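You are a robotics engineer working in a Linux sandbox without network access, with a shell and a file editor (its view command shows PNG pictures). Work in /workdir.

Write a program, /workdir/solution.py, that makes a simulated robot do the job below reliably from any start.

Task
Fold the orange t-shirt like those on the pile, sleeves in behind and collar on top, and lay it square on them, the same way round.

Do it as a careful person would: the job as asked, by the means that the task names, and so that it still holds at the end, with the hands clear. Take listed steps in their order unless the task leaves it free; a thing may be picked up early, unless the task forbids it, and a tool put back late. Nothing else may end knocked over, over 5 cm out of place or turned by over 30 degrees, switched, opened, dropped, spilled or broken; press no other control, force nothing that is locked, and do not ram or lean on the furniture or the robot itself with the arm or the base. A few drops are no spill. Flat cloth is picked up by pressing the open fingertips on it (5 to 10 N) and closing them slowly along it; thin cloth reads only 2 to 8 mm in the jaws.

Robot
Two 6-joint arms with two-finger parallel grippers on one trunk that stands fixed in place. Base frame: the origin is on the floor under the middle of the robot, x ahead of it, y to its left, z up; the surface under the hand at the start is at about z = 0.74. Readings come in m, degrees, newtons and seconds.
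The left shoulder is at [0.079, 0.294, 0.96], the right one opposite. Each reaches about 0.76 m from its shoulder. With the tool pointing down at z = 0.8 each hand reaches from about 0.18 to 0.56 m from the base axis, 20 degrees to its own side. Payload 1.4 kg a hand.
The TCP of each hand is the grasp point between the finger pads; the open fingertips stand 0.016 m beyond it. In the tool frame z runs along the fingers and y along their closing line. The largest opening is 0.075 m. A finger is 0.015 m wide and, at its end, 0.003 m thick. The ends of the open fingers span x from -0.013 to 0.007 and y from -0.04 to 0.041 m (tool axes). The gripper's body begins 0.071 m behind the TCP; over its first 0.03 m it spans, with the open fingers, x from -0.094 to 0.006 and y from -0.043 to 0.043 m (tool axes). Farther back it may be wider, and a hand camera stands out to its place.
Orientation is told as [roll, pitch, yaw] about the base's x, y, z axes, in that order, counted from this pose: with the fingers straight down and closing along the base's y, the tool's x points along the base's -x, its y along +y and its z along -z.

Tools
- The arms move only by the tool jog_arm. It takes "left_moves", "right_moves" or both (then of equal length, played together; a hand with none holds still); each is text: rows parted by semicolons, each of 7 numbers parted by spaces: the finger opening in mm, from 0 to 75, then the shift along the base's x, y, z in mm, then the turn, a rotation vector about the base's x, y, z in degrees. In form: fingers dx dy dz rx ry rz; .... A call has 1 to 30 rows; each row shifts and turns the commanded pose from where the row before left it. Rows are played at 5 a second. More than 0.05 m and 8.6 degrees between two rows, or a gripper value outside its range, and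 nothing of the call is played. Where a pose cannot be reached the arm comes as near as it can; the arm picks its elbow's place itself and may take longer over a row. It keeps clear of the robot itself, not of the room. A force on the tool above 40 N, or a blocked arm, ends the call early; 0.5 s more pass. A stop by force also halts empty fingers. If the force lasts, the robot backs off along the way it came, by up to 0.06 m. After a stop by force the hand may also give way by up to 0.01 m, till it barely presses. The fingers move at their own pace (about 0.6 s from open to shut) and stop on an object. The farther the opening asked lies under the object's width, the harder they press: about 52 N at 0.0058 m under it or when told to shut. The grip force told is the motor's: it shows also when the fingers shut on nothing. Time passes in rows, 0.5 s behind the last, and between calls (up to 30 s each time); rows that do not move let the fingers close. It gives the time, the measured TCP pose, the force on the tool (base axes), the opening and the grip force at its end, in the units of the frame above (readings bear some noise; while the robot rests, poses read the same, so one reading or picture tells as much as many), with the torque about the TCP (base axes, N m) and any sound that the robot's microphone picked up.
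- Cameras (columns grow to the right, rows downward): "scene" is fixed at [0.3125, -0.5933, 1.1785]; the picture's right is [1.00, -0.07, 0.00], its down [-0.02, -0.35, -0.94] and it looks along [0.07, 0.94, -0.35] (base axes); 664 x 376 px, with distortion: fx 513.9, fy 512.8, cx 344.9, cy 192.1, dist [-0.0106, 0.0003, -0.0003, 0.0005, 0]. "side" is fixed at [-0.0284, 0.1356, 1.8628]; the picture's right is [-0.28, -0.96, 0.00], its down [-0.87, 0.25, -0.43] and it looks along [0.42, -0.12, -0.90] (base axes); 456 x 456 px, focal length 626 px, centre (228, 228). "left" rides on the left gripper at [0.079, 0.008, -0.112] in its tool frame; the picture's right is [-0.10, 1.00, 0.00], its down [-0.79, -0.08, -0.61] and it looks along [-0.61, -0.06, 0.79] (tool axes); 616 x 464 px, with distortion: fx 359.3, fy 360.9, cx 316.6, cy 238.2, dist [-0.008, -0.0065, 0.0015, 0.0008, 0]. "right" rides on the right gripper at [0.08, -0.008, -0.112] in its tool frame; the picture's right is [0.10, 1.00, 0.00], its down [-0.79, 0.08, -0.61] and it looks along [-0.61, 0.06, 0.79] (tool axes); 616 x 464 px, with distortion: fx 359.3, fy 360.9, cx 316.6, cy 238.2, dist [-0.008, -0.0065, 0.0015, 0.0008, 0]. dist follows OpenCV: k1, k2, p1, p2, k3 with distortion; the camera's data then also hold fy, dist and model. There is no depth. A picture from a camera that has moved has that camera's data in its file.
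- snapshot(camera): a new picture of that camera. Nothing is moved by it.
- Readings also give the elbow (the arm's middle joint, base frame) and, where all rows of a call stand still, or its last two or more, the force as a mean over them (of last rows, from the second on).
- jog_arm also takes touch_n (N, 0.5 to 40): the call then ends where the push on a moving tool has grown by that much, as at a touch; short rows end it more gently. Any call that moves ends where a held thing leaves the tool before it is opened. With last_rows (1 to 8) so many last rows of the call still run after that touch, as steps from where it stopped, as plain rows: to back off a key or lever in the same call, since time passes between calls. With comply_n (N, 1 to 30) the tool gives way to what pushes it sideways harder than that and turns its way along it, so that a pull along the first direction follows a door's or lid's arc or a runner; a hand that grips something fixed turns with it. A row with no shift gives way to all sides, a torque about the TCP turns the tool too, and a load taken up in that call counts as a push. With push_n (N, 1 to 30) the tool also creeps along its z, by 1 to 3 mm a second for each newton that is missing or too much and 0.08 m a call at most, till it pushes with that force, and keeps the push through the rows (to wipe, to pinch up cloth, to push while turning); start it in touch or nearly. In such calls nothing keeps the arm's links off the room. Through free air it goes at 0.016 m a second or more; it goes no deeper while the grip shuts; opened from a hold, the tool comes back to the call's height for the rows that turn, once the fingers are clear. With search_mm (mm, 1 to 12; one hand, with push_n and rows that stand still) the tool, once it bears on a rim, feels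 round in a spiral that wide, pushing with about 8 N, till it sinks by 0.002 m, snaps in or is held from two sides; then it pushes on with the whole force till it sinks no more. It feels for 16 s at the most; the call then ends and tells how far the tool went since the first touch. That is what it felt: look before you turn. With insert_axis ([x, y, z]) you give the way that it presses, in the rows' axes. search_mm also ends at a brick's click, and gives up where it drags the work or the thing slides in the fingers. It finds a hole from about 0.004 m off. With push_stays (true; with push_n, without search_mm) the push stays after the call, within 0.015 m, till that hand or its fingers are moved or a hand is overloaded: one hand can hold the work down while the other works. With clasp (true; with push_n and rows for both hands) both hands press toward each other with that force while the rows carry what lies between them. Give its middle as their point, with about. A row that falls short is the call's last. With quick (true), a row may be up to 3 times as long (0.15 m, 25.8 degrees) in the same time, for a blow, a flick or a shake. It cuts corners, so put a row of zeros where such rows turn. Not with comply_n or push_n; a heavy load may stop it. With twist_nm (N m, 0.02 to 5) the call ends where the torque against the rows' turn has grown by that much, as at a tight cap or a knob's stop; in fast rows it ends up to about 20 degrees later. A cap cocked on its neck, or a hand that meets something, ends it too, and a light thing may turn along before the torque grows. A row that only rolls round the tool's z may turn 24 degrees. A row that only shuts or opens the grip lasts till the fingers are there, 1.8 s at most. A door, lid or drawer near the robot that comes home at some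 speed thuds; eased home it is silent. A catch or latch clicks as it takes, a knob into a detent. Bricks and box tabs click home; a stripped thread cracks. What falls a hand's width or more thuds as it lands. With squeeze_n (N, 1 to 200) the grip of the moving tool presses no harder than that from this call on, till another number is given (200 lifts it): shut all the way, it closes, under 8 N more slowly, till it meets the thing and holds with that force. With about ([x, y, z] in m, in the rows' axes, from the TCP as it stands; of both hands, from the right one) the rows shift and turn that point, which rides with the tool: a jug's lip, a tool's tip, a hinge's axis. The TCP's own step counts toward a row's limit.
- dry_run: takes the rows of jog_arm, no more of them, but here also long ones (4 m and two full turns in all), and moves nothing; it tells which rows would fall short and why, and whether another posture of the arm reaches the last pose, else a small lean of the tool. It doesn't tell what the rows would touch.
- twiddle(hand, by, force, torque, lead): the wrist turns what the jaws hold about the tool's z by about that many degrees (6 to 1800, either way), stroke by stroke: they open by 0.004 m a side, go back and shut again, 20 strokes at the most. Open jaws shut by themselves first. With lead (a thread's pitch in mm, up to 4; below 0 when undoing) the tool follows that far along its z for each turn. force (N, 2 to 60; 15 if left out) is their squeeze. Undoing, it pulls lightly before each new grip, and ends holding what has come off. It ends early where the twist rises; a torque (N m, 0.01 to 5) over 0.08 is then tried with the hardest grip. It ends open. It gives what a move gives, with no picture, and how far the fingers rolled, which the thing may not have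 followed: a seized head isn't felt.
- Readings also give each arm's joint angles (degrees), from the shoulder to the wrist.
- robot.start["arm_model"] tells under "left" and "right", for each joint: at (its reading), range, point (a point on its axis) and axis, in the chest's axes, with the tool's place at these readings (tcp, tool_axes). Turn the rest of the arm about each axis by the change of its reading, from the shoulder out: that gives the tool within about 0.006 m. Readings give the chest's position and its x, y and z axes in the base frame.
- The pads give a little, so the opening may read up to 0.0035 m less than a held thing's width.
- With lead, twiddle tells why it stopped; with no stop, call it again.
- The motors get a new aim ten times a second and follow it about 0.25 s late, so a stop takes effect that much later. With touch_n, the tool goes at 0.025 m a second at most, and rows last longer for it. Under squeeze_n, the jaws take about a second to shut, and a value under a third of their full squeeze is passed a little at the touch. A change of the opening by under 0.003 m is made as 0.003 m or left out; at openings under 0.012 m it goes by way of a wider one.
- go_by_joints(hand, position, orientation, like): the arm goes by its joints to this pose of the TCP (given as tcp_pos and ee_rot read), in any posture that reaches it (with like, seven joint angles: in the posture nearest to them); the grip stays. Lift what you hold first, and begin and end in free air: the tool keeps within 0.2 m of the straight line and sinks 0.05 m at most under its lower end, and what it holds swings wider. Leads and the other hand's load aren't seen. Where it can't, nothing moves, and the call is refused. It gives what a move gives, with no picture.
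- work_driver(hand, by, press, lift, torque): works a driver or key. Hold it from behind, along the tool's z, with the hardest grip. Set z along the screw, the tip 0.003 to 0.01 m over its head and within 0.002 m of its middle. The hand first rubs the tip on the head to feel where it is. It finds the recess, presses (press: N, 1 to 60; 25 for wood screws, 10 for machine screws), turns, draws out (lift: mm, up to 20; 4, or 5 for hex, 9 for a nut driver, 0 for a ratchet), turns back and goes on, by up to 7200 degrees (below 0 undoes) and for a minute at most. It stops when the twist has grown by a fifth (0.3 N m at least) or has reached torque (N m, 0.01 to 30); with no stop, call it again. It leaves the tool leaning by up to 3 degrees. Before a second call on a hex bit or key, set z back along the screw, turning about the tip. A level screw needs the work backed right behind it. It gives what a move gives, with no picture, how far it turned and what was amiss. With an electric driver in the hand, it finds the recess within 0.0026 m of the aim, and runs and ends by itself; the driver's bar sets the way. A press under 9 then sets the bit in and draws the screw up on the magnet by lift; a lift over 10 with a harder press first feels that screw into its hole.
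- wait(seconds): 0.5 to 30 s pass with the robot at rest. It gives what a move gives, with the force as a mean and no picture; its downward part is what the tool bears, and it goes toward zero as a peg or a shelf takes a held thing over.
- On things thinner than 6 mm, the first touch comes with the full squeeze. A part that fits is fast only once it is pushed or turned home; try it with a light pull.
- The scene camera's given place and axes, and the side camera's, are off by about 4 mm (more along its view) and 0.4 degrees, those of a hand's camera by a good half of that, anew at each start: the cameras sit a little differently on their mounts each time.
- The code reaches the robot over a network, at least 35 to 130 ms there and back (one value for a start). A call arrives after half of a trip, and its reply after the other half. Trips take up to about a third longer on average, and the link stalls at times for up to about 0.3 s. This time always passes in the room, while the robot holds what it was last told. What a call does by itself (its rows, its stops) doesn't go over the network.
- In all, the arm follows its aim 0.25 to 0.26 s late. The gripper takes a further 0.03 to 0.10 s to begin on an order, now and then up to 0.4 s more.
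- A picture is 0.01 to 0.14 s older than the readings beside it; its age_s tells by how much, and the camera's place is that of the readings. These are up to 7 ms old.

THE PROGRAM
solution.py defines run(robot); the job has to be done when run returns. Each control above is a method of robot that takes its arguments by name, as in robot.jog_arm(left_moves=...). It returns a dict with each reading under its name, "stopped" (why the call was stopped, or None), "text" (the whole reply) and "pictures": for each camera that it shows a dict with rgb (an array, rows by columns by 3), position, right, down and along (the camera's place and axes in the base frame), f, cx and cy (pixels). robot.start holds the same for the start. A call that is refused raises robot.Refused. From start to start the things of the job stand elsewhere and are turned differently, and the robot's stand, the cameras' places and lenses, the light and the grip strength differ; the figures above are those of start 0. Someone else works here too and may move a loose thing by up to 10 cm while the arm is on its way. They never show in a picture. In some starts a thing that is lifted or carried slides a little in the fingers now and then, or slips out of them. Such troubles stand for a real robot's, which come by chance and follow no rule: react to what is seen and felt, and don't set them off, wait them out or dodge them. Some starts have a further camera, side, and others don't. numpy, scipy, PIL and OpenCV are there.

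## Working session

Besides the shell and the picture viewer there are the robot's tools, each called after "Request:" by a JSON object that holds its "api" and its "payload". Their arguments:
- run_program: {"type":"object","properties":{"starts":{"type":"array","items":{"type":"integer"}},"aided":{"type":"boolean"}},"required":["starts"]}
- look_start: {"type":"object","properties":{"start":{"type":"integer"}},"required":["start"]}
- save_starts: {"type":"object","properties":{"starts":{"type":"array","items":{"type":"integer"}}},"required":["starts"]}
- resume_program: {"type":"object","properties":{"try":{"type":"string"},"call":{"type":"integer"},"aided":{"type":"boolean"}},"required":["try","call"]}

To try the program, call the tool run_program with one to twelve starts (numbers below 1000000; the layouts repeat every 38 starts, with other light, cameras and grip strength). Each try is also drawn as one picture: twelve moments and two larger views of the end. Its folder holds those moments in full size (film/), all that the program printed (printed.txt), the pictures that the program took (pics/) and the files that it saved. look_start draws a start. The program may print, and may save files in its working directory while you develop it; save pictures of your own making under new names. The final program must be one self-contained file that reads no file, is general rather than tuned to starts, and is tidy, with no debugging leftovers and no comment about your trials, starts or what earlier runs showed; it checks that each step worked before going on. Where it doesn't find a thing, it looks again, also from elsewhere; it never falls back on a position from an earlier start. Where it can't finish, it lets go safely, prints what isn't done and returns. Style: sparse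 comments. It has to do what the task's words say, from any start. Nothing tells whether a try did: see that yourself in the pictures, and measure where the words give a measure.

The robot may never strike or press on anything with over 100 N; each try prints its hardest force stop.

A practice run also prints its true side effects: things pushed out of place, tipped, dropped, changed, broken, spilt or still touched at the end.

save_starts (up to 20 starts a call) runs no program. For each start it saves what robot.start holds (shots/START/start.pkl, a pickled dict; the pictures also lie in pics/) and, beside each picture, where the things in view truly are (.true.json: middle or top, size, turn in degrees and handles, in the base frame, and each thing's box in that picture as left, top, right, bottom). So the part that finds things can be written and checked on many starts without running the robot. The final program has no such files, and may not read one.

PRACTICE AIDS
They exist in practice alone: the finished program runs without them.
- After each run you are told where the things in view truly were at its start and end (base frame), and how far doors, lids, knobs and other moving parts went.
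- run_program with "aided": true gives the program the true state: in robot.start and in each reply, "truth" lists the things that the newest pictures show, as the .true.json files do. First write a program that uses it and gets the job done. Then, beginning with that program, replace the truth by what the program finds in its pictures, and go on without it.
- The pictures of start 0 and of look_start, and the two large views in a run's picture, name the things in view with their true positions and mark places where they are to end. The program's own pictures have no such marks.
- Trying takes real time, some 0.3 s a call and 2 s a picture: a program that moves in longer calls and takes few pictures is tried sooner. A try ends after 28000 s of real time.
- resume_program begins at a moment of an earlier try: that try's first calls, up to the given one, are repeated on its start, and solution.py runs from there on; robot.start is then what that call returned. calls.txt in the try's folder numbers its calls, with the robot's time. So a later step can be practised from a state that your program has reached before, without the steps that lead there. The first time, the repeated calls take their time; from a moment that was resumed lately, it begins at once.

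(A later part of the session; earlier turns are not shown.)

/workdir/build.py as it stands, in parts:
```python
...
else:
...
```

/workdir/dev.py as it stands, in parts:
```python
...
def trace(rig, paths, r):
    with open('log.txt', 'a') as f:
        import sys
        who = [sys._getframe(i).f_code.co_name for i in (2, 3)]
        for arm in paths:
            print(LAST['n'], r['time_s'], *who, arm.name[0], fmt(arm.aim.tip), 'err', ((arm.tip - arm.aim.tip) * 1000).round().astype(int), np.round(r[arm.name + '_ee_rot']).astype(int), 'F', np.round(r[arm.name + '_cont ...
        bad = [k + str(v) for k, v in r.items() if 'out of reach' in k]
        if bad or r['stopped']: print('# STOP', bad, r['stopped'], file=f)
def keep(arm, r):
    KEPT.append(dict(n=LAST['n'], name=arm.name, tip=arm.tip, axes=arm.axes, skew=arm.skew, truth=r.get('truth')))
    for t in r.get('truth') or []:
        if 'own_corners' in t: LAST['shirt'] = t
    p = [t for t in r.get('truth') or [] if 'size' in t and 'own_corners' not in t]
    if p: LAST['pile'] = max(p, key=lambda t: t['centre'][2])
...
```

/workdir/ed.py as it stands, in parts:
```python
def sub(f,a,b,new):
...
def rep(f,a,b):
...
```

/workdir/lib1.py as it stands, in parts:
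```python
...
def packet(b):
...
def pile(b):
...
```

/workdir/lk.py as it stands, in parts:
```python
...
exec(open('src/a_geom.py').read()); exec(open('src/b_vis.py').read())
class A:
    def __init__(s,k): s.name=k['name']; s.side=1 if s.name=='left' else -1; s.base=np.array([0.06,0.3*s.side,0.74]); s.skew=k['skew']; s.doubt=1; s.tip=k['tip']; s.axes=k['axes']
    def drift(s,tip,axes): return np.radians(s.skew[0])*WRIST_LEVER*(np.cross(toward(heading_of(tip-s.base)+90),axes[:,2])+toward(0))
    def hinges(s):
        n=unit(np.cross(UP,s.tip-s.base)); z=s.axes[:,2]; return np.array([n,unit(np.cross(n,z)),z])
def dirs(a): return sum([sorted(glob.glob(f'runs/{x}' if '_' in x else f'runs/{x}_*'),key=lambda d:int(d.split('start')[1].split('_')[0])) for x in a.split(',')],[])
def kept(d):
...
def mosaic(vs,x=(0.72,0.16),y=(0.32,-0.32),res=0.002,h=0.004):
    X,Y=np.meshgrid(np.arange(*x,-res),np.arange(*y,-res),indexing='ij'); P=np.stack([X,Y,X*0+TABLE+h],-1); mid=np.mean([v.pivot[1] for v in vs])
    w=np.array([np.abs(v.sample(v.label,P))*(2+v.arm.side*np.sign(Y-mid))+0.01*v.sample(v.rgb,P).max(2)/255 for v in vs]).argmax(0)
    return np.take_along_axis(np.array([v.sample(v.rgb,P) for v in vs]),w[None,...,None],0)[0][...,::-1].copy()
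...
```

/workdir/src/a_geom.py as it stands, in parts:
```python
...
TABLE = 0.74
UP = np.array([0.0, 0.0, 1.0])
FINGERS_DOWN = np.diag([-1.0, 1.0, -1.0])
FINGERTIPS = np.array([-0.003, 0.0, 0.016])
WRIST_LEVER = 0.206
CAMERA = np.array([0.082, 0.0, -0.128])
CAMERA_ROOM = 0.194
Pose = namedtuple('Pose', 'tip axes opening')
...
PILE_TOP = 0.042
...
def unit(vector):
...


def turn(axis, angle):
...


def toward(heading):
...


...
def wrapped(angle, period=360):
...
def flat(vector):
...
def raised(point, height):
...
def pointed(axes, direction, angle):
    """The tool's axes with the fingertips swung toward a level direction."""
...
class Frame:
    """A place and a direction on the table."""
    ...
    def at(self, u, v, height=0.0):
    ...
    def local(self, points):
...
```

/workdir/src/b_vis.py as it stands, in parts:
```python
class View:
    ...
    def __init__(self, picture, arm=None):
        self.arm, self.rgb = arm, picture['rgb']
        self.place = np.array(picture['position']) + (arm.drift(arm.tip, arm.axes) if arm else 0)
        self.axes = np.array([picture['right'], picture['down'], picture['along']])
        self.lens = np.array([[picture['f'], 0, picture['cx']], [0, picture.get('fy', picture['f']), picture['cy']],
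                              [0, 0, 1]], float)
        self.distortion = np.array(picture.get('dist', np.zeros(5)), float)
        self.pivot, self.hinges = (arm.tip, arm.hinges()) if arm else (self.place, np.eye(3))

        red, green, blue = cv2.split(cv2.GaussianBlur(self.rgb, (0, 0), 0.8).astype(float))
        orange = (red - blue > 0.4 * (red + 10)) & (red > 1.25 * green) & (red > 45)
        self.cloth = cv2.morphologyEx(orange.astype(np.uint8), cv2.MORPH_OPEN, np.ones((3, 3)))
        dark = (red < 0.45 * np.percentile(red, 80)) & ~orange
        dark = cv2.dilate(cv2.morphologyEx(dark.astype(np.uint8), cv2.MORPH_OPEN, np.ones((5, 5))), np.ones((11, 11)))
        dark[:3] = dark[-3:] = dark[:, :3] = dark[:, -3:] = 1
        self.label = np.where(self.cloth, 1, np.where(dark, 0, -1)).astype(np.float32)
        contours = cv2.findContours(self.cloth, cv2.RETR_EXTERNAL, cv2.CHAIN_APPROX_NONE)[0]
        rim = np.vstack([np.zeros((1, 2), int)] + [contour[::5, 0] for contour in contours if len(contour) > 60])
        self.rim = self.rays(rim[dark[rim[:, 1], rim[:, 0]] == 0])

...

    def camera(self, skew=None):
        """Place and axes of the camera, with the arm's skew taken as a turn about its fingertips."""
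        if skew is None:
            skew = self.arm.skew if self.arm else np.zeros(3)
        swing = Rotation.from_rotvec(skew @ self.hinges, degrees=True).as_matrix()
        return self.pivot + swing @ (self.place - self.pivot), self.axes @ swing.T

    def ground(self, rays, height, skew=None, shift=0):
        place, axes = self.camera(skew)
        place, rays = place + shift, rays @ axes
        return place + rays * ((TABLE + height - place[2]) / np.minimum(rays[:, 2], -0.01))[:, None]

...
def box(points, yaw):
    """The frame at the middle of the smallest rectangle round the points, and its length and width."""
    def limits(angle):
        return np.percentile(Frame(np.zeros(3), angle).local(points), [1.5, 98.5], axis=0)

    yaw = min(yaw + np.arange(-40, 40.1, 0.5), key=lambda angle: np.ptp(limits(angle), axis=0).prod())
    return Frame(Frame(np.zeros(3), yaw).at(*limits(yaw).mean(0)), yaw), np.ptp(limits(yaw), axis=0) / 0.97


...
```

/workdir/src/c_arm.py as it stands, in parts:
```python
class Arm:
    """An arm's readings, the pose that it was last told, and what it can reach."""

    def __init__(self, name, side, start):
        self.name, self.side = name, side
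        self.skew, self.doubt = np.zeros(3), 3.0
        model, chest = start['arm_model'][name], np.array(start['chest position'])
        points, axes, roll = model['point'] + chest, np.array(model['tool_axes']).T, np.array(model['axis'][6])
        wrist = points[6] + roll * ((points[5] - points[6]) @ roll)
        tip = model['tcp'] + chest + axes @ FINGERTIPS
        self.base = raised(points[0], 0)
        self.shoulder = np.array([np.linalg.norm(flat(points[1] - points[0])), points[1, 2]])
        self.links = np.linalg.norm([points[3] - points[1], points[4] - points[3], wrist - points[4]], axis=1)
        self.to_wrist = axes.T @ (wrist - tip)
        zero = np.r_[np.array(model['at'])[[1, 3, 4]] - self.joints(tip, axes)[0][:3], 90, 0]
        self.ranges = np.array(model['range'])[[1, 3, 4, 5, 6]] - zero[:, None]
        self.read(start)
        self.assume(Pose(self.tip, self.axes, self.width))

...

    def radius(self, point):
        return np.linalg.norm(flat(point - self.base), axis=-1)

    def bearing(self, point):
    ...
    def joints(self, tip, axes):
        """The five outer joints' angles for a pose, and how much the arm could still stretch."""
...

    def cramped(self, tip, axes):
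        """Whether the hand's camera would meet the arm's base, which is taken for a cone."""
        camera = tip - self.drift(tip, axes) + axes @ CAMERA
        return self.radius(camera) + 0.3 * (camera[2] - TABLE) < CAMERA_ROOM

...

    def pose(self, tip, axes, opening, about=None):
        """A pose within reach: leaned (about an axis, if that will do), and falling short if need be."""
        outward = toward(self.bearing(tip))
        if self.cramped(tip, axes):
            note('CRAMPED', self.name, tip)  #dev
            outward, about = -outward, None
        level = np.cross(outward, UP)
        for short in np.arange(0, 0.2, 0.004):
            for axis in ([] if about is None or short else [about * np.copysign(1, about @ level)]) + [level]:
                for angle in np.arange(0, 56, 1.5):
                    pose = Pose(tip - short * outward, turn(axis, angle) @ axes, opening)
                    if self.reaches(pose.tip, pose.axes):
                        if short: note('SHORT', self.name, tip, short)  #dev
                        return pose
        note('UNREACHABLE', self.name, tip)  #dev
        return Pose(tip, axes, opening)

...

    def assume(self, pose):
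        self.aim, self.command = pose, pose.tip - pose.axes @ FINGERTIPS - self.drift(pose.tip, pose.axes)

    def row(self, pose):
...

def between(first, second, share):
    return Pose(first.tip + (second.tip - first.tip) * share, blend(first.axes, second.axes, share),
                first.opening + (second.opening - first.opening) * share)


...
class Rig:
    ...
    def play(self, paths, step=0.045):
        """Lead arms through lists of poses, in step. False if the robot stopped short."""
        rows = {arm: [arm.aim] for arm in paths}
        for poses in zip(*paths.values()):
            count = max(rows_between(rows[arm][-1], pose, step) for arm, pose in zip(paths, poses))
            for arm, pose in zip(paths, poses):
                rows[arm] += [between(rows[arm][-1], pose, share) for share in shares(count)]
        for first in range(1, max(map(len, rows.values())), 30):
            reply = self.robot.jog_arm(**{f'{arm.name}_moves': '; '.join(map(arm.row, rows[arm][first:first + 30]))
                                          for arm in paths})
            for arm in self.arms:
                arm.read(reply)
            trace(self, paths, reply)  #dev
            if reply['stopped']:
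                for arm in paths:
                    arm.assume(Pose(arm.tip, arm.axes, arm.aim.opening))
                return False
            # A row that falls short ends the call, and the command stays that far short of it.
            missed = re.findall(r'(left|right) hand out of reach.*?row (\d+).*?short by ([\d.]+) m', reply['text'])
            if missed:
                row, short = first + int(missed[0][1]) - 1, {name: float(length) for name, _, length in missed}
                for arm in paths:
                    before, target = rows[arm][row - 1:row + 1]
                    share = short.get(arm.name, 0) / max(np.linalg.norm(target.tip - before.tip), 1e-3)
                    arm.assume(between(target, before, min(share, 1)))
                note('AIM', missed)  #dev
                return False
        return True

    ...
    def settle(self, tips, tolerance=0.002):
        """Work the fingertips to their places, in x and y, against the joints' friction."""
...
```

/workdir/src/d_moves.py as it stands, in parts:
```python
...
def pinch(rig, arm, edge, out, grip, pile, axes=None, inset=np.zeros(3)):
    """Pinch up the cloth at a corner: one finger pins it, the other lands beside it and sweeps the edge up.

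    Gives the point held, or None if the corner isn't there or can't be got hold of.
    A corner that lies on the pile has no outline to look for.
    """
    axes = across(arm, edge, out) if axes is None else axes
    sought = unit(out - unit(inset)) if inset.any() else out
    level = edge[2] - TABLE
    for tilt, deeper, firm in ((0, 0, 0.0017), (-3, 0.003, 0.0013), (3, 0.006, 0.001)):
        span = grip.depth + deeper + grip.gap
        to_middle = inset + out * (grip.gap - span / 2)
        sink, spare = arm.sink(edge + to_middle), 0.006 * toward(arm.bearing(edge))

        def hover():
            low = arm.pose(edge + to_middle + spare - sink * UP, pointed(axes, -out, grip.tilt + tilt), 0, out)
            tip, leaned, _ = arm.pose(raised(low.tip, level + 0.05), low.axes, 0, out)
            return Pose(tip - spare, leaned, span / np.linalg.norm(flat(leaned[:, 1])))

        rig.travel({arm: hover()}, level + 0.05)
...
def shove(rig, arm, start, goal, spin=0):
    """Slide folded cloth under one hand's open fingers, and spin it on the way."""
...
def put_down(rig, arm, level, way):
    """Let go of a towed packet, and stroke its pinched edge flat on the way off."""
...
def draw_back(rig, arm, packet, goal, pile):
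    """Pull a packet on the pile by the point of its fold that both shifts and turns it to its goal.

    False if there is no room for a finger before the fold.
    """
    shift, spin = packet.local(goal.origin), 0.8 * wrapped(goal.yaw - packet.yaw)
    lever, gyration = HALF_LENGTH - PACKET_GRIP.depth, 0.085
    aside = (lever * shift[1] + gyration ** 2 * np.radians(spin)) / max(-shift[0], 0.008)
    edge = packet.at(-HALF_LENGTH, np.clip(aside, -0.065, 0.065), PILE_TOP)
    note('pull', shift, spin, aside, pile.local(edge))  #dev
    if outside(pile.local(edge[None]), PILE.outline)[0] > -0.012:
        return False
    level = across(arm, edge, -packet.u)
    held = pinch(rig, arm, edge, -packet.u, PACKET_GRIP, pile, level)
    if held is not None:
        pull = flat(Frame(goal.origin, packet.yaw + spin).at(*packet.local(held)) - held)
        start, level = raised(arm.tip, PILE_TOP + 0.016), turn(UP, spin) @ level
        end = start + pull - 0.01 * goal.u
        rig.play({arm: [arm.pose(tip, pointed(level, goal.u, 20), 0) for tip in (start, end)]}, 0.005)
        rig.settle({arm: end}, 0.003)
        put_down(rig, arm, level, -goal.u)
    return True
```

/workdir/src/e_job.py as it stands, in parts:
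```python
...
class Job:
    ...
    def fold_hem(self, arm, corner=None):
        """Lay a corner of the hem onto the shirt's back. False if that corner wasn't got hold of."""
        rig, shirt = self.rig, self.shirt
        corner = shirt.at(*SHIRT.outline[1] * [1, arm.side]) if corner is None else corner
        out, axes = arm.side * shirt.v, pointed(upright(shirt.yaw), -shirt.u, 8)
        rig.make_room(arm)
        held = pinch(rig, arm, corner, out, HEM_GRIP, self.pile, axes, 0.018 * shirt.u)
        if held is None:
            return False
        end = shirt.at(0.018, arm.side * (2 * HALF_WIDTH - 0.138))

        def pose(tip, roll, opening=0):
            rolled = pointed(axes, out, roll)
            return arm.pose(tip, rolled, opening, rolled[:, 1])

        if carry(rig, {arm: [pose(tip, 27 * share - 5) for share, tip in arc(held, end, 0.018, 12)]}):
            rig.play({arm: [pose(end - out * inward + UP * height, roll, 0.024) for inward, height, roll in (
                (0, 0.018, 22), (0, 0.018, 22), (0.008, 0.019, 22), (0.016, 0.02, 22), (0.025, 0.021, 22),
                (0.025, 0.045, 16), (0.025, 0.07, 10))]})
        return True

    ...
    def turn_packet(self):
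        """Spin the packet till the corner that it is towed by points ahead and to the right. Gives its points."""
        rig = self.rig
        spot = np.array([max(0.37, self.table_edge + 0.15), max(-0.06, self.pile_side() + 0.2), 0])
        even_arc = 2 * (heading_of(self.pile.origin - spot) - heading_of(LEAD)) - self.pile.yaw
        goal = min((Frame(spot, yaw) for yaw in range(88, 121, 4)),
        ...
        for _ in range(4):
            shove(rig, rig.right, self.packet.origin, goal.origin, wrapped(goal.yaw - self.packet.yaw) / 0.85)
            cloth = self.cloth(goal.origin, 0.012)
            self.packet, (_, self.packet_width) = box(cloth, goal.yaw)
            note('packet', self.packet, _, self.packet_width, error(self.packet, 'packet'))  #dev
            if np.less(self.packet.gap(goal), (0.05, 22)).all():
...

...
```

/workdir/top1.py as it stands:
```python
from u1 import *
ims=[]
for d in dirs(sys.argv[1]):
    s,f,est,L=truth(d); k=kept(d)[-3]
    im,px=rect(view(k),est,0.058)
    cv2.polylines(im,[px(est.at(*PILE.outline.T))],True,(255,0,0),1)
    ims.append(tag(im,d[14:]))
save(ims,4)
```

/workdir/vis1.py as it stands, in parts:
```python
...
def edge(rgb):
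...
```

View /workdir/tmp/s.png

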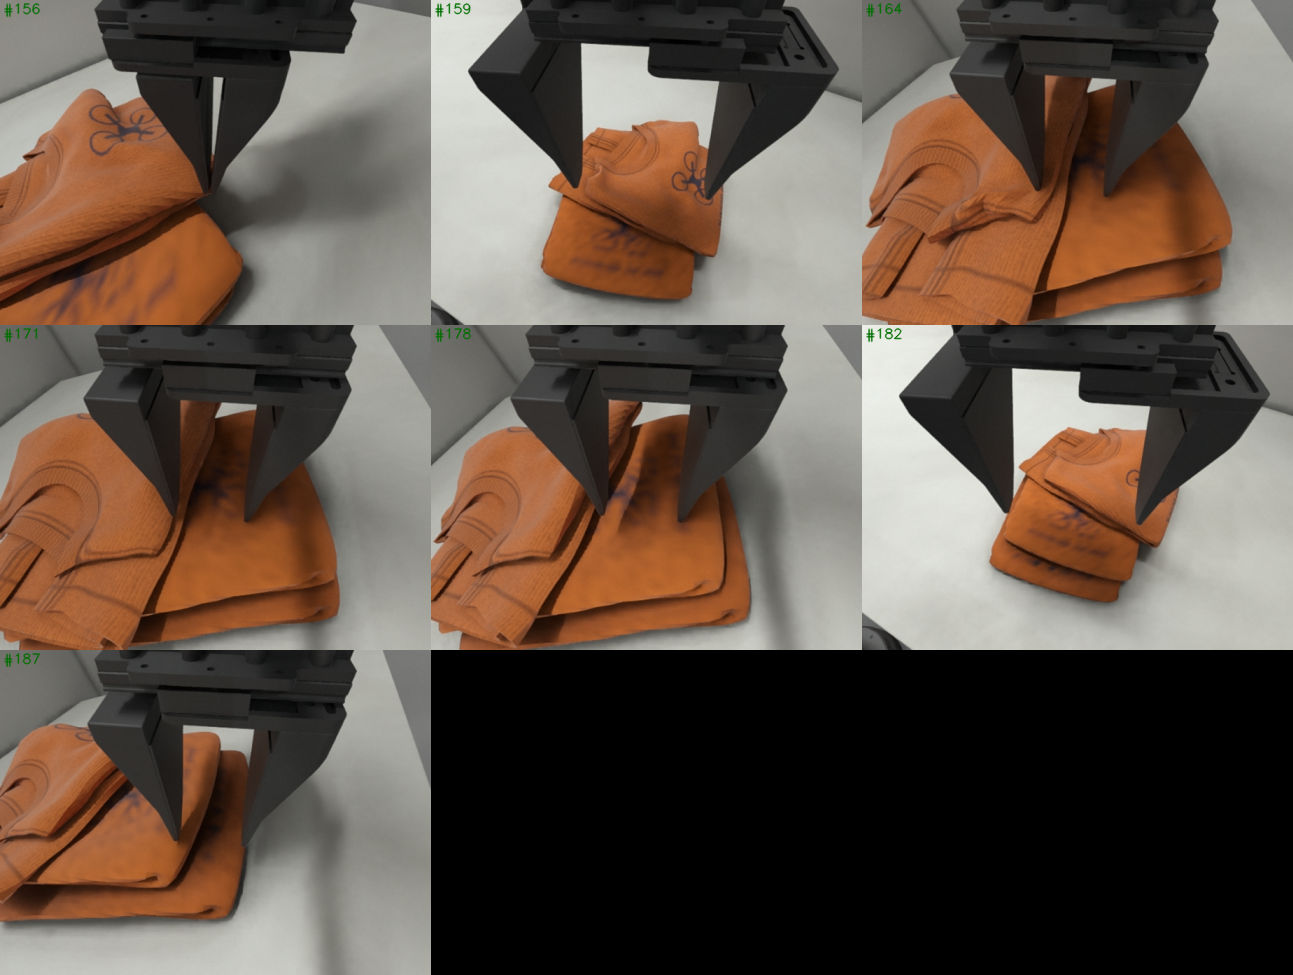

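```bash
cd /workdir; cp -r src src_055; cat > e1.py <<'E'
from ed import *
sub('c_arm','class Arm:','    def __init__','''class Arm:
    """An arm's readings, the pose that it was last told, and what it can reach.

    Its wrist is skewed against the readings. Poses are true ones, except for `reading` and `command`.
    """

''')
sub('c_arm','        self.assume(Pose(self.tip, self.axes, self.width))','    def radius(','''        self.command = self.reading

    def read(self, reply):
        axes = Rotation.from_euler('xyz', reply[f'{self.name}_ee_rot'], degrees=True).as_matrix() @ FINGERS_DOWN
        self.reading = Pose(reply[f'{self.name}_tcp_pos'] + axes @ FINGERTIPS, axes, reply[f'{self.name}_width'])

    def error(self, reading, skew):
        """The hand's true shift and turn from a reading. An upright hand straight ahead has no shift."""
        fingers, level = reading.axes[:, 2], toward(self.bearing(reading.tip) + 90)
        hinges = np.array([level, unit(np.cross(level, fingers)), fingers])
        shift = np.radians(skew[0]) * WRIST_LEVER * (np.cross(level, fingers) + toward(0))
        return shift, Rotation.from_rotvec(skew @ hinges, degrees=True).as_matrix()

    def actual(self, reading):
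        shift, swing = self.error(reading, self.skew)
        return Pose(reading.tip + shift, swing @ reading.axes, reading.opening)

    def told(self, pose):
        """The reading at which the hand truly has a pose."""
        reading = pose
        for _ in range(3):
            shift, swing = self.error(reading, self.skew)
            reading = Pose(pose.tip - shift, swing.T @ pose.axes, pose.opening)
        return reading

    @property
    def tip(self):
        return self.actual(self.reading).tip

    @property
    def aim(self):
        return self.actual(self.command)

    def holds(self, least=0.0007):
        return least < self.reading.opening < 0.016

''')
sub('c_arm','    def cramped(','    def pose(','''    def cramped(self, reading):
        """Whether the hand's camera would meet the arm's base, which is taken for a cone."""
        camera = reading.tip + reading.axes @ CAMERA
        return self.radius(camera) + 0.3 * (camera[2] - TABLE) < CAMERA_ROOM

    def reaches(self, pose):
        reading = self.told(pose)
        angles, stretch = self.joints(reading.tip, reading.axes)
        free = np.abs(angles - self.ranges.mean(1)) < np.ptp(self.ranges, axis=1) / 2 - 4
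        clear = max(pose.tip[2] - TABLE, 0) + pose.axes[2] @ CAMERA > 0.028
        return stretch > 0.017 and free.all() and clear and not self.cramped(reading)

''')
rep('c_arm','if self.cramped(tip, axes):','if self.cramped(self.told(Pose(tip, axes, opening))):')
rep('c_arm','self.reaches(pose.tip, pose.axes)','self.reaches(pose)')
sub('c_arm','    def assume(','def between(','''    def row(self, command):
        last, self.command = self.command, command
        shift = command.tip - last.tip - (command.axes - last.axes) @ FINGERTIPS
        swing = Rotation.from_matrix(command.axes @ last.axes.T).as_rotvec(degrees=True)
        return ' '.join(f'{value:.3f}' for value in (np.clip(command.opening * 1000, 0, 75), *shift * 1000, *swing))


''')
rep('c_arm','''        rows = {arm: [arm.aim] for arm in paths}
        for poses in zip(*paths.values()):
''','''        rows = {arm: [arm.command] for arm in paths}
        for poses in zip(*(map(arm.told, path) for arm, path in paths.items())):
''')
rep('c_arm','arm.assume(Pose(arm.tip, arm.axes, arm.aim.opening))','arm.command = arm.reading._replace(opening=arm.command.opening)')
rep('c_arm','arm.assume(between(target, before, min(share, 1)))','arm.command = between(target, before, min(share, 1))')
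sub('b_vis',"        self.arm, self.rgb = arm","        self.axes = np.array([picture","""        self.arm, self.reading = arm, arm.reading if arm else None
        self.rgb, self.place = picture['rgb'], np.array(picture['position'])
""")
rep('b_vis',"        self.pivot, self.hinges = (arm.tip, arm.hinges()) if arm else (self.place, np.eye(3))\n","")
sub('b_vis','    def camera(','    def ground(','''    def camera(self, skew=None):
        """The camera's true place and axes."""
        if not self.arm:
            return self.place, self.axes
        shift, swing = self.arm.error(self.reading, self.arm.skew if skew is None else skew)
        return self.reading.tip + shift + swing @ (self.place - self.reading.tip), self.axes @ swing.T

''')
rep('b_vis','np.arange(-40, 40.1, 0.5)','np.arange(-45, 45, 0.5)')
rep('e_job','''            shove(rig, rig.right, self.packet.origin, goal.origin, wrapped(goal.yaw - self.packet.yaw) / 0.85)
            cloth = self.cloth(goal.origin, 0.012)
            self.packet, (_, self.packet_width) = box(cloth, goal.yaw)
''','''            spin = wrapped(goal.yaw - self.packet.yaw)
            shove(rig, rig.right, self.packet.origin, goal.origin, spin / 0.88)
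            cloth = self.cloth(goal.origin, 0.012)
            self.packet, (_, self.packet_width) = box(cloth, goal.yaw - 0.25 * spin)
''')
rep('d_moves','''    A corner that lies on the pile has no outline to look for.
''','''    An edge on the pile has no outline to look for, and gets one try only, since a miss pushes the pile.
''')
rep('d_moves','''    level = edge[2] - TABLE
    for tilt, deeper, firm in ((0, 0, 0.0017), (-3, 0.003, 0.0013), (3, 0.006, 0.001)):
''','''    level = edge[2] - TABLE
    tries = [(0, 0, 0.001)] if level > 0.01 else [(0, 0, 0.0017), (-3, 0.003, 0.0013), (3, 0.006, 0.001)]
    for tilt, deeper, firm in tries:
''')
sub('d_moves','    if held is not None:\n        pull',None,'''    if held is None:
        return False
    pull = flat(Frame(goal.origin, packet.yaw + spin).at(*packet.local(held)) - held)
    start, level = raised(arm.tip, PILE_TOP + 0.016), turn(UP, spin) @ level
    end = start + pull - 0.01 * goal.u
    rig.play({arm: [arm.pose(tip, pointed(level, goal.u, 20), 0) for tip in (start, end)]}, 0.005)
    rig.settle({arm: end}, 0.003)
    put_down(rig, arm, level, -goal.u)
    return True


''')
rep('d_moves','False if there is no room for a finger before the fold.',"False if there is no room for a finger before the fold, or the fold wasn't got hold of.")
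E
python3 e1.py; grep -n 'arm\.axes\|\.width\|assume\|drift\|hinges()' src/*.py dev.py
python3 - <<'E'
s=open('dev.py').read()
s=s.replace("'w', arm.width","'w', arm.reading.opening").replace("tip=arm.tip, axes=arm.axes,","tip=arm.tip, rtip=arm.reading.tip, axes=arm.reading.axes,")
open('dev.py','w').write(s)
s=open('lk.py').read()
i=s.index('class A:'); j=s.index('def dirs(')
s=s[:i]+'''exec(open('src/c_arm.py').read())
class A(Arm):
    def __init__(s,k): s.name=k['name']; s.side=1 if s.name=='left' else -1; s.base=np.array([0.06,0.3*s.side,0.74]); s.skew=k['skew']; s.doubt=1; s.reading=Pose(k.get('rtip',k['tip']),k['axes'],0)
'''+s[j:].replace('v.pivot[1]','v.reading.tip[1]')
open('lk.py','w').write(s)
E
python3 build.py; rm -rf tmp/m[0-9]*; for n in 27 37; do python3 mock2.py $n & done; wait
```

```text
dev.py:17:            print(LAST['n'], r['time_s'], *who, arm.name[0], fmt(arm.aim.tip), 'err', ((arm.tip - arm.aim.tip) * 1000).round().astype(int), np.round(r[arm.name + '_ee_rot']).astype(int), 'F', np.round(r[arm.name + '_contact_force']).astype(int), 'w', arm.width, file=f)
dev.py:21:    KEPT.append(dict(n=LAST['n'], name=arm.name, tip=arm.tip, axes=arm.axes, skew=arm.skew, truth=r.get('truth')))
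  27 10 ['travel', 'drag', 'new'] cam right 3 [ 0.166 -0.384  1.042]
  27 132 ['draw_back', 'new', 'square'] cam right 10 [ 0.176 -0.386  0.927]
  27 133 ['put_down', 'draw_back', 'new'] cam right 0 [ 0.169 -0.388  0.93 ]
  27 134 ['travel', 'overlook', 'top_shirt'] cam right 0 [ 0.171 -0.375  1.016]
  27 142 ['travel', 'park', 'run'] cam right 2 [ 0.203 -0.315  1.041]
27 sim 227 calls 142 pics 51 cpu 5 [] {'CRAMPED': 8, 'SHORT': 0}
37 sim 245 calls 151 pics 53 cpu 6 [] {'CRAMPED': 0, 'SHORT': 12}
```

Request:
{"api": "run_program", "payload": {"starts": [4587,4595,4581,4597,4569,4573,4575,4567,4560,4590,4562,4565], "aided": true}}

```text
start 4587: the program ran to its end; ended at 269 s after 163 calls; force stops 0; side effects: none; picture: runs/056_start4587/film.png
truly, at the start (base frame, m): orange t-shirt middle [0.435, -0.018, 0.742], its own corners (two of the hem, then the upper outer ends) [[0.243, -0.228, 0.742], [0.174, 0.097, 0.742], [0.495, 0.253, 0.743], [0.599, -0.241, 0.743]], the middle of its top edge [0.633, 0.024, 0.742], 100% lying open; folded orange t-shirt middle [0.297, -0.485, 0.771], turned -86.0 degrees; folded orange t-shirt middle [0.309, -0.479, 0.75], turned -89.0 degrees
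truly, at the end (base frame, m): orange t-shirt middle [0.29, -0.486, 0.794], its own corners (two of the hem, then the upper outer ends) [[0.379, -0.457, 0.791], [0.374, -0.484, 0.791], [0.293, -0.506, 0.791], [0.331, -0.525, 0.796]], the middle of its top edge [0.401, -0.473, 0.783], 27% lying open; folded orange t-shirt middle [0.309, -0.479, 0.75], turned -89.0 degrees

start 4595: the program ran to its end; ended at 262 s after 168 calls; force stops 0; side effects: none; picture: runs/056_start4595/film.png
truly, at the start (base frame, m): orange t-shirt middle [0.441, 0.022, 0.742], its own corners (two of the hem, then the upper outer ends) [[0.221, -0.16, 0.742], [0.199, 0.173, 0.742], [0.539, 0.281, 0.743], [0.572, -0.223, 0.743]], the middle of its top edge [0.643, 0.035, 0.742], 100% lying open; folded orange t-shirt middle [0.351, -0.38, 0.771], turned -62.0 degrees; folded orange t-shirt middle [0.357, -0.375, 0.75], turned -64.0 degrees
truly, at the end (base frame, m): orange t-shirt middle [0.348, -0.384, 0.793], its own corners (two of the hem, then the upper outer ends) [[0.436, -0.328, 0.792], [0.45, -0.359, 0.79], [0.36, -0.42, 0.79], [0.374, -0.403, 0.805]], the middle of its top edge [0.439, -0.339, 0.791], 28% lying open

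start 4581: the program ran to its end; ended at 255 s after 162 calls; force stops 0; side effects: none; picture: runs/056_start4581/film.png
truly, at the start (base frame, m): orange t-shirt middle [0.475, -0.065, 0.742], its own corners (two of the hem, then the upper outer ends) [[0.252, -0.242, 0.742], [0.236, 0.091, 0.742], [0.578, 0.193, 0.743], [0.602, -0.311, 0.743]], the middle of its top edge [0.678, -0.055, 0.742], 100% lying open; folded orange t-shirt middle [0.333, -0.47, 0.771], turned -98.0 degrees; folded orange t-shirt middle [0.343, -0.474, 0.75], turned -100.0 degrees
truly, at the end (base frame, m): orange t-shirt middle [0.323, -0.473, 0.793], its own corners (two of the hem, then the upper outer ends) [[0.433, -0.481, 0.798], [0.428, -0.503, 0.794], [0.34, -0.424, 0.79], [0.34, -0.518, 0.796]], the middle of its top edge [0.424, -0.496, 0.798], 27% lying open; folded orange t-shirt middle [0.335, -0.471, 0.771], turned -98.0 degrees; folded orange t-shirt middle [0.344, -0.474, 0.75], turned -100.0 degrees

start 4597: the program ran to its end; ended at 284 s after 179 calls; force stops 0; side effects: none; picture: runs/056_start4597/film.png
truly, at the start (base frame, m): orange t-shirt middle [0.55, 0.126, 0.742], its own corners (two of the hem, then the upper outer ends) [[0.345, -0.072, 0.742], [0.297, 0.257, 0.742], [0.627, 0.392, 0.743], [0.7, -0.107, 0.743]], the middle of its top edge [0.751, 0.155, 0.742], 100% lying open; folded orange t-shirt middle [0.452, -0.298, 0.771], turned -99.0 degrees; folded orange t-shirt middle [0.462, -0.302, 0.75], turned -101.0 degrees
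truly, at the end (base frame, m): orange t-shirt middle [0.453, -0.303, 0.793], its own corners (two of the hem, then the upper outer ends) [[0.535, -0.306, 0.791], [0.518, -0.342, 0.79], [0.487, -0.26, 0.791], [0.493, -0.324, 0.792]], the middle of its top edge [0.57, -0.315, 0.781], 30% lying open; folded orange t-shirt middle [0.454, -0.299, 0.771], turned -99.0 degrees; folded orange t-shirt middle [0.464, -0.302, 0.75], turned -101.0 degrees

start 4569: the program ran to its end; ended at 253 s after 167 calls; force stops 0; side effects: none; picture: runs/056_start4569/film.png
truly, at the start (base frame, m): orange t-shirt middle [0.513, -0.02, 0.742], its own corners (two of the hem, then the upper outer ends) [[0.257, -0.146, 0.742], [0.312, 0.183, 0.742], [0.668, 0.21, 0.743], [0.584, -0.288, 0.743]], the middle of its top edge [0.713, -0.054, 0.742], 100% lying open; folded orange t-shirt middle [0.421, -0.48, 0.771], turned -71.0 degrees; folded orange t-shirt middle [0.429, -0.47, 0.75], turned -74.0 degrees
truly, at the end (base frame, m): orange t-shirt middle [0.414, -0.487, 0.794], its own corners (two of the hem, then the upper outer ends) [[0.502, -0.44, 0.79], [0.515, -0.474, 0.791], [0.421, -0.451, 0.792], [0.42, -0.485, 0.791]], the middle of its top edge [0.512, -0.44, 0.792], 29% lying open; folded orange t-shirt middle [0.422, -0.48, 0.771], turned -71.0 degrees; folded orange t-shirt middle [0.43, -0.47, 0.75], turned -74.0 degrees

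start 4573: the program ran to its end; ended at 276 s after 180 calls; force stops 0; side effects: none; picture: runs/056_start4573/film.png
truly, at the start (base frame, m): orange t-shirt middle [0.474, 0.11, 0.742], its own corners (two of the hem, then the upper outer ends) [[0.248, -0.063, 0.742], [0.237, 0.269, 0.742], [0.581, 0.366, 0.743], [0.597, -0.138, 0.743]], the middle of its top edge [0.677, 0.117, 0.742], 100% lying open; folded orange t-shirt middle [0.47, -0.344, 0.771], turned -79.0 degrees; folded orange t-shirt middle [0.481, -0.332, 0.75], turned -82.0 degrees
truly, at the end (base frame, m): orange t-shirt middle [0.468, -0.343, 0.793], its own corners (two of the hem, then the upper outer ends) [[0.565, -0.297, 0.796], [0.566, -0.337, 0.79], [0.464, -0.36, 0.787], [0.507, -0.372, 0.796]], the middle of its top edge [0.563, -0.305, 0.795], 27% lying open; folded orange t-shirt middle [0.472, -0.345, 0.771], turned -79.0 degrees; folded orange t-shirt middle [0.482, -0.332, 0.75], turned -82.0 degrees

start 4575: the program ran to its end; ended at 291 s after 186 calls; force stops 0; side effects: none; picture: runs/056_start4575/film.png
truly, at the start (base frame, m): orange t-shirt middle [0.436, 0.065, 0.742], its own corners (two of the hem, then the upper outer ends) [[0.224, -0.126, 0.742], [0.188, 0.206, 0.742], [0.523, 0.328, 0.743], [0.577, -0.174, 0.743]], the middle of its top edge [0.638, 0.086, 0.742], 100% lying open; folded orange t-shirt middle [0.377, -0.415, 0.771], turned -111.0 degrees; folded orange t-shirt middle [0.387, -0.412, 0.75], turned -114.0 degrees
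truly, at the end (base frame, m): orange t-shirt middle [0.376, -0.412, 0.793], its own corners (two of the hem, then the upper outer ends) [[0.474, -0.431, 0.79], [0.458, -0.465, 0.791], [0.382, -0.419, 0.787], [0.384, -0.44, 0.795]], the middle of its top edge [0.479, -0.448, 0.79], 27% lying open; folded orange t-shirt middle [0.379, -0.416, 0.771], turned -111.0 degrees; folded orange t-shirt middle [0.388, -0.412, 0.75], turned -113.0 degrees

start 4567: the program ran to its end; ended at 266 s after 161 calls; force stops 0; side effects: none; picture: runs/056_start4567/film.png
truly, at the start (base frame, m): orange t-shirt middle [0.523, -0.089, 0.742], its own corners (two of the hem, then the upper outer ends) [[0.347, -0.314, 0.742], [0.254, 0.006, 0.742], [0.563, 0.185, 0.743], [0.703, -0.3, 0.743]], the middle of its top edge [0.718, -0.033, 0.742], 100% lying open; folded orange t-shirt middle [0.501, -0.569, 0.771], turned -75.0 degrees; folded orange t-shirt middle [0.511, -0.557, 0.75], turned -77.0 degrees
truly, at the end (base frame, m): orange t-shirt middle [0.495, -0.567, 0.793], its own corners (two of the hem, then the upper outer ends) [[0.585, -0.523, 0.79], [0.596, -0.559, 0.79], [0.491, -0.557, 0.786], [0.533, -0.583, 0.795]], the middle of its top edge [0.592, -0.532, 0.791], 29% lying open; folded orange t-shirt middle [0.502, -0.57, 0.771], turned -75.0 degrees; folded orange t-shirt middle [0.511, -0.557, 0.75], turned -77.0 degrees

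start 4560: the program ran to its end; ended at 272 s after 174 calls; force stops 0; side effects: none; picture: runs/056_start4560/film.png
truly, at the start (base frame, m): orange t-shirt middle [0.538, 0.072, 0.742], its own corners (two of the hem, then the upper outer ends) [[0.327, -0.12, 0.742], [0.289, 0.211, 0.742], [0.624, 0.335, 0.743], [0.68, -0.166, 0.743]], the middle of its top edge [0.74, 0.094, 0.742], 100% lying open; folded orange t-shirt middle [0.42, -0.393, 0.771], turned -118.0 degrees; folded orange t-shirt middle [0.428, -0.39, 0.75], turned -120.0 degrees
truly, at the end (base frame, m): orange t-shirt middle [0.417, -0.392, 0.794], its own corners (two of the hem, then the upper outer ends) [[0.511, -0.419, 0.796], [0.491, -0.446, 0.791], [0.426, -0.36, 0.79], [0.435, -0.433, 0.795]], the middle of its top edge [0.521, -0.432, 0.788], 27% lying open; folded orange t-shirt middle [0.421, -0.394, 0.771], turned -118.0 degrees; folded orange t-shirt middle [0.429, -0.39, 0.75], turned -120.0 degrees

start 4590: the program ran to its end; ended at 257 s after 166 calls; force stops 0; side effects: none; picture: runs/056_start4590/film.png
truly, at the start (base frame, m): orange t-shirt middle [0.49, 0.019, 0.742], its own corners (two of the hem, then the upper outer ends) [[0.287, -0.181, 0.742], [0.236, 0.148, 0.742], [0.565, 0.286, 0.743], [0.642, -0.213, 0.743]], the middle of its top edge [0.69, 0.05, 0.742], 100% lying open; folded orange t-shirt middle [0.462, -0.417, 0.771], turned -66.0 degrees; folded orange t-shirt middle [0.47, -0.41, 0.75], turned -69.0 degrees
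truly, at the end (base frame, m): orange t-shirt middle [0.465, -0.421, 0.793], its own corners (two of the hem, then the upper outer ends) [[0.546, -0.364, 0.793], [0.55, -0.402, 0.792], [0.455, -0.391, 0.796], [0.522, -0.442, 0.795]], the middle of its top edge [0.562, -0.369, 0.786], 28% lying open; folded orange t-shirt middle [0.463, -0.417, 0.771], turned -66.0 degrees; folded orange t-shirt middle [0.47, -0.41, 0.75], turned -69.0 degrees

start 4562: the program ran to its end; ended at 269 s after 166 calls; force stops 0; side effects: none; picture: runs/056_start4562/film.png
truly, at the start (base frame, m): orange t-shirt middle [0.523, -0.023, 0.742], its own corners (two of the hem, then the upper outer ends) [[0.297, -0.196, 0.742], [0.287, 0.137, 0.742], [0.63, 0.233, 0.743], [0.645, -0.272, 0.743]], the middle of its top edge [0.726, -0.017, 0.742], 100% lying open; folded orange t-shirt middle [0.468, -0.493, 0.771], turned -95.0 degrees; folded orange t-shirt middle [0.478, -0.494, 0.75], turned -98.0 degrees
truly, at the end (base frame, m): orange t-shirt middle [0.467, -0.491, 0.792], its own corners (two of the hem, then the upper outer ends) [[0.57, -0.481, 0.79], [0.567, -0.517, 0.79], [0.501, -0.458, 0.79], [0.488, -0.523, 0.795]], the middle of its top edge [0.567, -0.504, 0.791], 28% lying open; folded orange t-shirt middle [0.47, -0.493, 0.771], turned -95.0 degrees; folded orange t-shirt middle [0.48, -0.495, 0.75], turned -98.0 degrees

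start 4565: the program ran to its end; ended at 247 s after 157 calls; force stops 0; side effects: none; picture: runs/056_start4565/film.png
truly, at the start (base frame, m): orange t-shirt middle [0.481, -0.034, 0.742], its own corners (two of the hem, then the upper outer ends) [[0.234, -0.175, 0.742], [0.268, 0.156, 0.742], [0.621, 0.206, 0.743], [0.569, -0.296, 0.743]], the middle of its top edge [0.683, -0.054, 0.742], 100% lying open; folded orange t-shirt middle [0.47, -0.453, 0.771], turned -89.0 degrees; folded orange t-shirt middle [0.48, -0.449, 0.75], turned -92.0 degrees
truly, at the end (base frame, m): orange t-shirt middle [0.47, -0.453, 0.793], its own corners (two of the hem, then the upper outer ends) [[0.566, -0.429, 0.792], [0.564, -0.477, 0.791], [0.476, -0.415, 0.79], [0.487, -0.467, 0.791]], the middle of its top edge [0.582, -0.45, 0.786], 28% lying open; folded orange t-shirt middle [0.471, -0.453, 0.771], turned -89.0 degrees; folded orange t-shirt middle [0.482, -0.449, 0.75], turned -92.0 degrees
```

```bash
cd /workdir; python3 x2.py 056; python3 x6.py 056 1 | head -12; python3 w3.py 056; grep -c 'MISS\|SLIP\|STOP' runs/056*/log.txt | grep -v ':0'; python3 top1.py 056
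```

```text
056:4560  q 0.98 0.91 sk [-4. -3.  1.  0.  2.  2.] R [89. 87. 84. 75. 71.] L [ 89.  94.  95.  98. 100.] dv -16 strip 170 pk 190
056:4562  q 0.99 0.89 sk [ 4. -1.  2. -3.  1. -1.] R [89. 91. 86. 85. 88.] L [93. 91. 94. 94. 97.] dv -12 strip 170 pk 191
056:4565  q 0.84 0.80 sk [-7. -1.  1.  1. -1.  3.] R [90. 94. 92. 90. 90.] L [86. 84. 86. 84. 88.] dv -13 strip 169 pk 189
056:4567  q 0.91 0.87 sk [-1.  1. -2.  0.  0. -1.] R [88. 94. 88. 88. 88.] L [87. 87. 88. 87. 87.] dv -14 strip 167 pk 185
056:4569  q 0.98 0.89 sk [-8.  1. -3.  3.  1. -2.] R [100. 102.  97.  94.  95.] L [88. 89. 89. 83. 79.] dv -16 strip 178 pk 199
056:4573  q 0.86 0.91 sk [-4.  1. -3.  1. -2. -0.] R [77. 79. 78. 80. 79.] L [94. 93. 94. 93. 98.] dv -12 strip 160 pk 183
056:4575  q 0.90 0.92 sk [ 2. -3. -1.  1. -0.  1.] R [91. 92. 91. 86. 88.] L [82. 87. 90. 91. 97.] dv  -9 strip 169 pk 189
056:4581  q 0.95 0.85 sk [ 1.  1.  1. -4.  0. -0.] R [84. 86. 82. 86. 96.] L [88. 85. 88. 83. 82.] dv -14 strip 162 pk 180
056:4587  q 0.93 0.88 sk [-3. -3.  2. -3.  1. -1.] R [84. 87. 88. 89. 89.] L [ 88.  93.  94.  95. 102.] dv  -8 strip 175 pk 185
056:4590  q 0.96 0.91 sk [-6. -2. -1. -3. -0. -1.] R [92. 93. 86. 82. 85.] L [88. 86. 90. 90. 90.] dv -12 strip 168 pk 187
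056:4595  q 0.98 0.91 sk [-1. -2.  1.  2. -0.  3.] R [85. 83. 81. 80. 89.] L [91. 93. 95. 94. 96.] dv -13 strip 166 pk 188
056:4597  q 0.99 0.89 sk [-1. -1. -0.  5.  2.  2.] R [86. 87. 92. 90. 87.] L [90. 95. 94. 87. 83.] dv -11 strip 175 pk 198
[ 88.  90.  87.  85.  87.  89.  90.  91.  90.  92. 169. 189.]
[5. 6. 5. 5. 6. 3. 4. 3. 5. 7. 5. 5.]
056:4560  [-4. -3.  0.  2.] top [-24. -30.] hem [15. -2.] yaw  1 W [168. 185. 190.] spin [-81.  88.] err [ 8. 24. 29. -1. -1.] 1
056:4562  [ 4. -1. -3.  1.] top [-8. -2.] hem [-4.  2.] yaw -2 W [170. 192. 191.] spin [-77.  84.] err [ 7. 20. 30.  6. -5.] 1
056:4565  [-7. -1.  1. -1.] top [-22. -11.] hem [ 7. 10.] yaw  1 W [169. 193. 189.] spin [-73.  84.] err [ 7. 25. 31. -1.  3.] 1
056:4567  [-1.  1.  0.  0.] top [-22.  -5.] hem [-7.  9.] yaw -0 W [167. 192. 185.] spin [-86.  89.] err [ 6. 24. 29.  4.  1.] 1
056:4569  [-8.  1.  3.  1.] top [-15. -22.] hem [-3. 17.] yaw  4 W [178. 205. 199.] spin [-110.   97.] err [14. 19. 28. -2.  4.] 1
056:4573  [-4.  1.  1. -2.] top [-17. -35.] hem [ 23. -15.] yaw -3 W [159. 185. 183.] spin [-82.  94.] err [ 8. 20. 30.  2.  2.] 1
056:4575  [ 2. -3.  1. -0.] top [-22. -20.] hem [19. -9.] yaw  2 W [170. 195. 189.] spin [-83.  88.] err [16. 25. 31.  3. -6.] 1
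056:4581  [ 1.  1. -4.  0.] top [ -4. -10.] hem [-6. 12.] yaw -5 W [162. 177. 180.] spin [-96.  81.] err [13. 27. 31.  6. -2.] 1
056:4587  [-3. -3. -3.  1.] top [-33.  -5.] hem [9. 3.] yaw -1 W [175. 189. 185.] spin [-103.   90.] err [17. 29. 30.  2. -2.] 1
056:4590  [-6. -2. -3. -0.] top [-26.  -9.] hem [-0. 10.] yaw -1 W [168. 192. 187.] spin [-98.  96.] err [ 5. 21. 29. -2.  3.] 1
056:4595  [-1. -2.  2. -0.] top [-11.  -7.] hem [-6.  9.] yaw  2 W [166. 188. 188.] spin [-109.   91.] err [22. 33. 32.  5. -4.] 1
056:4597  [-1. -1.  6.  2.] top [-37. -37.] hem [ 3. -6.] yaw  0 W [170. 193. 198.] spin [-98.  93.] err [-5. 12. 29.  1.  1.] 1
056:4560  c [22. -1.] yaw  -4   0 C [-77. -83. -65.  83. 131.  86. 126. -86.] neck [132.  -2.] hem [114.  -9.] top 37
          c [-4. -0.] yaw   5   8 C [ -92.  -93. -106.   71.   87.  100.  110.  -67.] neck [106.  13.] hem [89.  4.] top 33
056:4562  c [24.  1.] yaw  -7  -7 C [ -83.  -75.  -61.   95.  139.   74.  111. -102.] neck [126. -11.] hem [123.  -6.] top 34
          c [-3.  2.] yaw  -3  -0 C [-104.  -80.  -94.   89.  111.   90.  105.  -82.] neck [98. -3.] hem [99.  3.] top 39
056:4565  c [ 40. -10.] yaw  -3   1 C [ -56. -104.  -48.   81.  140.   80.  146.  -99.] neck [141. -16.] hem [130. -18.] top 36
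          c [-1.  0.] yaw   3   5 C [-89. -99. -99.  81.  87.  99. 116. -82.] neck [111.   1.] hem [94. -2.] top 35
056:4567  c [ 29. -12.] yaw  -5  -6 C [ -73.  -88.  -58.   88.  135.   70.  124. -109.] neck [134. -26.] hem [121. -24.] top 34
          c [-6.  5.] yaw   5   1 C [ -94.  -87. -110.   92.  102.   92.  103.  -78.] neck [97. 13.] hem [93.  5.] top 32
056:4569  c [21. -5.] yaw  -1   4 C [-74. -94. -72.  77.  97. 105. 122. -94.] neck [128.   6.] hem [117.  -9.] top 39
          c [-10.  -4.] yaw   2  -2 C [-103.  -94. -108.   71.  105.   69.   94. -104.] neck [98.  9.] hem [89. -6.] top 37
056:4573  c [23.  2.] yaw  -9  -5 C [-82. -73. -55.  95. 120.  91. 113. -98.] neck [128.  -0.] hem [123. -11.] top 35
          c [-4.  3.] yaw   2   2 C [-93. -89. -98.  78. 105.  91. 108. -86.] neck [97. 22.] hem [97. 10.] top 34
056:4575  c [20. 11.] yaw  -2  -1 C [-79. -79. -74.  98. 120.  97. 115. -83.] neck [127.   7.] hem [113.   2.] top 35
          c [-4.  3.] yaw   3   3 C [ -97.  -94. -105.   80.  101.   88.  102.  -83.] neck [105.   6.] hem [93.  1.] top 36
056:4581  c [16.  1.] yaw  -3  -1 C [-83. -79. -74.  90. 127.  82. 123. -82.] neck [122.  -6.] hem [122.  -4.] top 36
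          c [-12.  -4.] yaw  -2  -1 C [-110.  -83. -102.   83.  105.   80.   98.  -87.] neck [ 92. -12.] hem [97. -8.] top 37
056:4587  c [22. -8.] yaw   1   1 C [-70. -97. -72.  82. 123.  86. 134. -93.] neck [131.  -7.] hem [107.  -1.] top 37
          c [-7. -1.] yaw   3   4 C [ -95.  -96. -104.   82.   87.   97.  107.  -80.] neck [105.   5.] hem [80.  9.] top 37
056:4590  c [ 24. -13.] yaw  -6  -4 C [ -83.  -88.  -64.   87.  134.   75.  125. -102.] neck [133. -19.] hem [114. -22.] top 33
          c [ 0. -4.] yaw  -1  -0 C [-99. -88. -97.  86.  96.  95.  94. -99.] neck [110.   4.] hem [91. -4.] top 31
056:4595  c [20. -6.] yaw   2  -1 C [-74. -89. -79.  81. 131.  74. 126. -89.] neck [123.  -4.] hem [121. -10.] top 33
          c [-5. -2.] yaw  -1  -4 C [-104.  -80. -100.   86.  112.   72.  103.  -92.] neck [97. -5.] hem [ 98. -11.] top 34
056:4597  c [28. -4.] yaw  -2   1 C [-76. -92. -68.  89. 136.  96. 126. -91.] neck [128.  -3.] hem [101. -17.] top 30
          c [-0. -4.] yaw   2   5 C [ -99.  -96. -104.   78.   97.  104.  114.  -88.] neck [117.   2.] hem [ 76. -13.] top 31
mean [  -5.   -1.    1.    2.  -98.  -90. -102.   81.  100.   90.  104.  -86.  103.    5.   91.   -1.   35.]
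sd   [ 3.  3.  3.  3.  6.  6.  5.  6.  8. 10.  7.  9.  7.  9.  7.  7.  2.]
runs/056_start4569/log.txt:1
runs/056_start4575/log.txt:1
```

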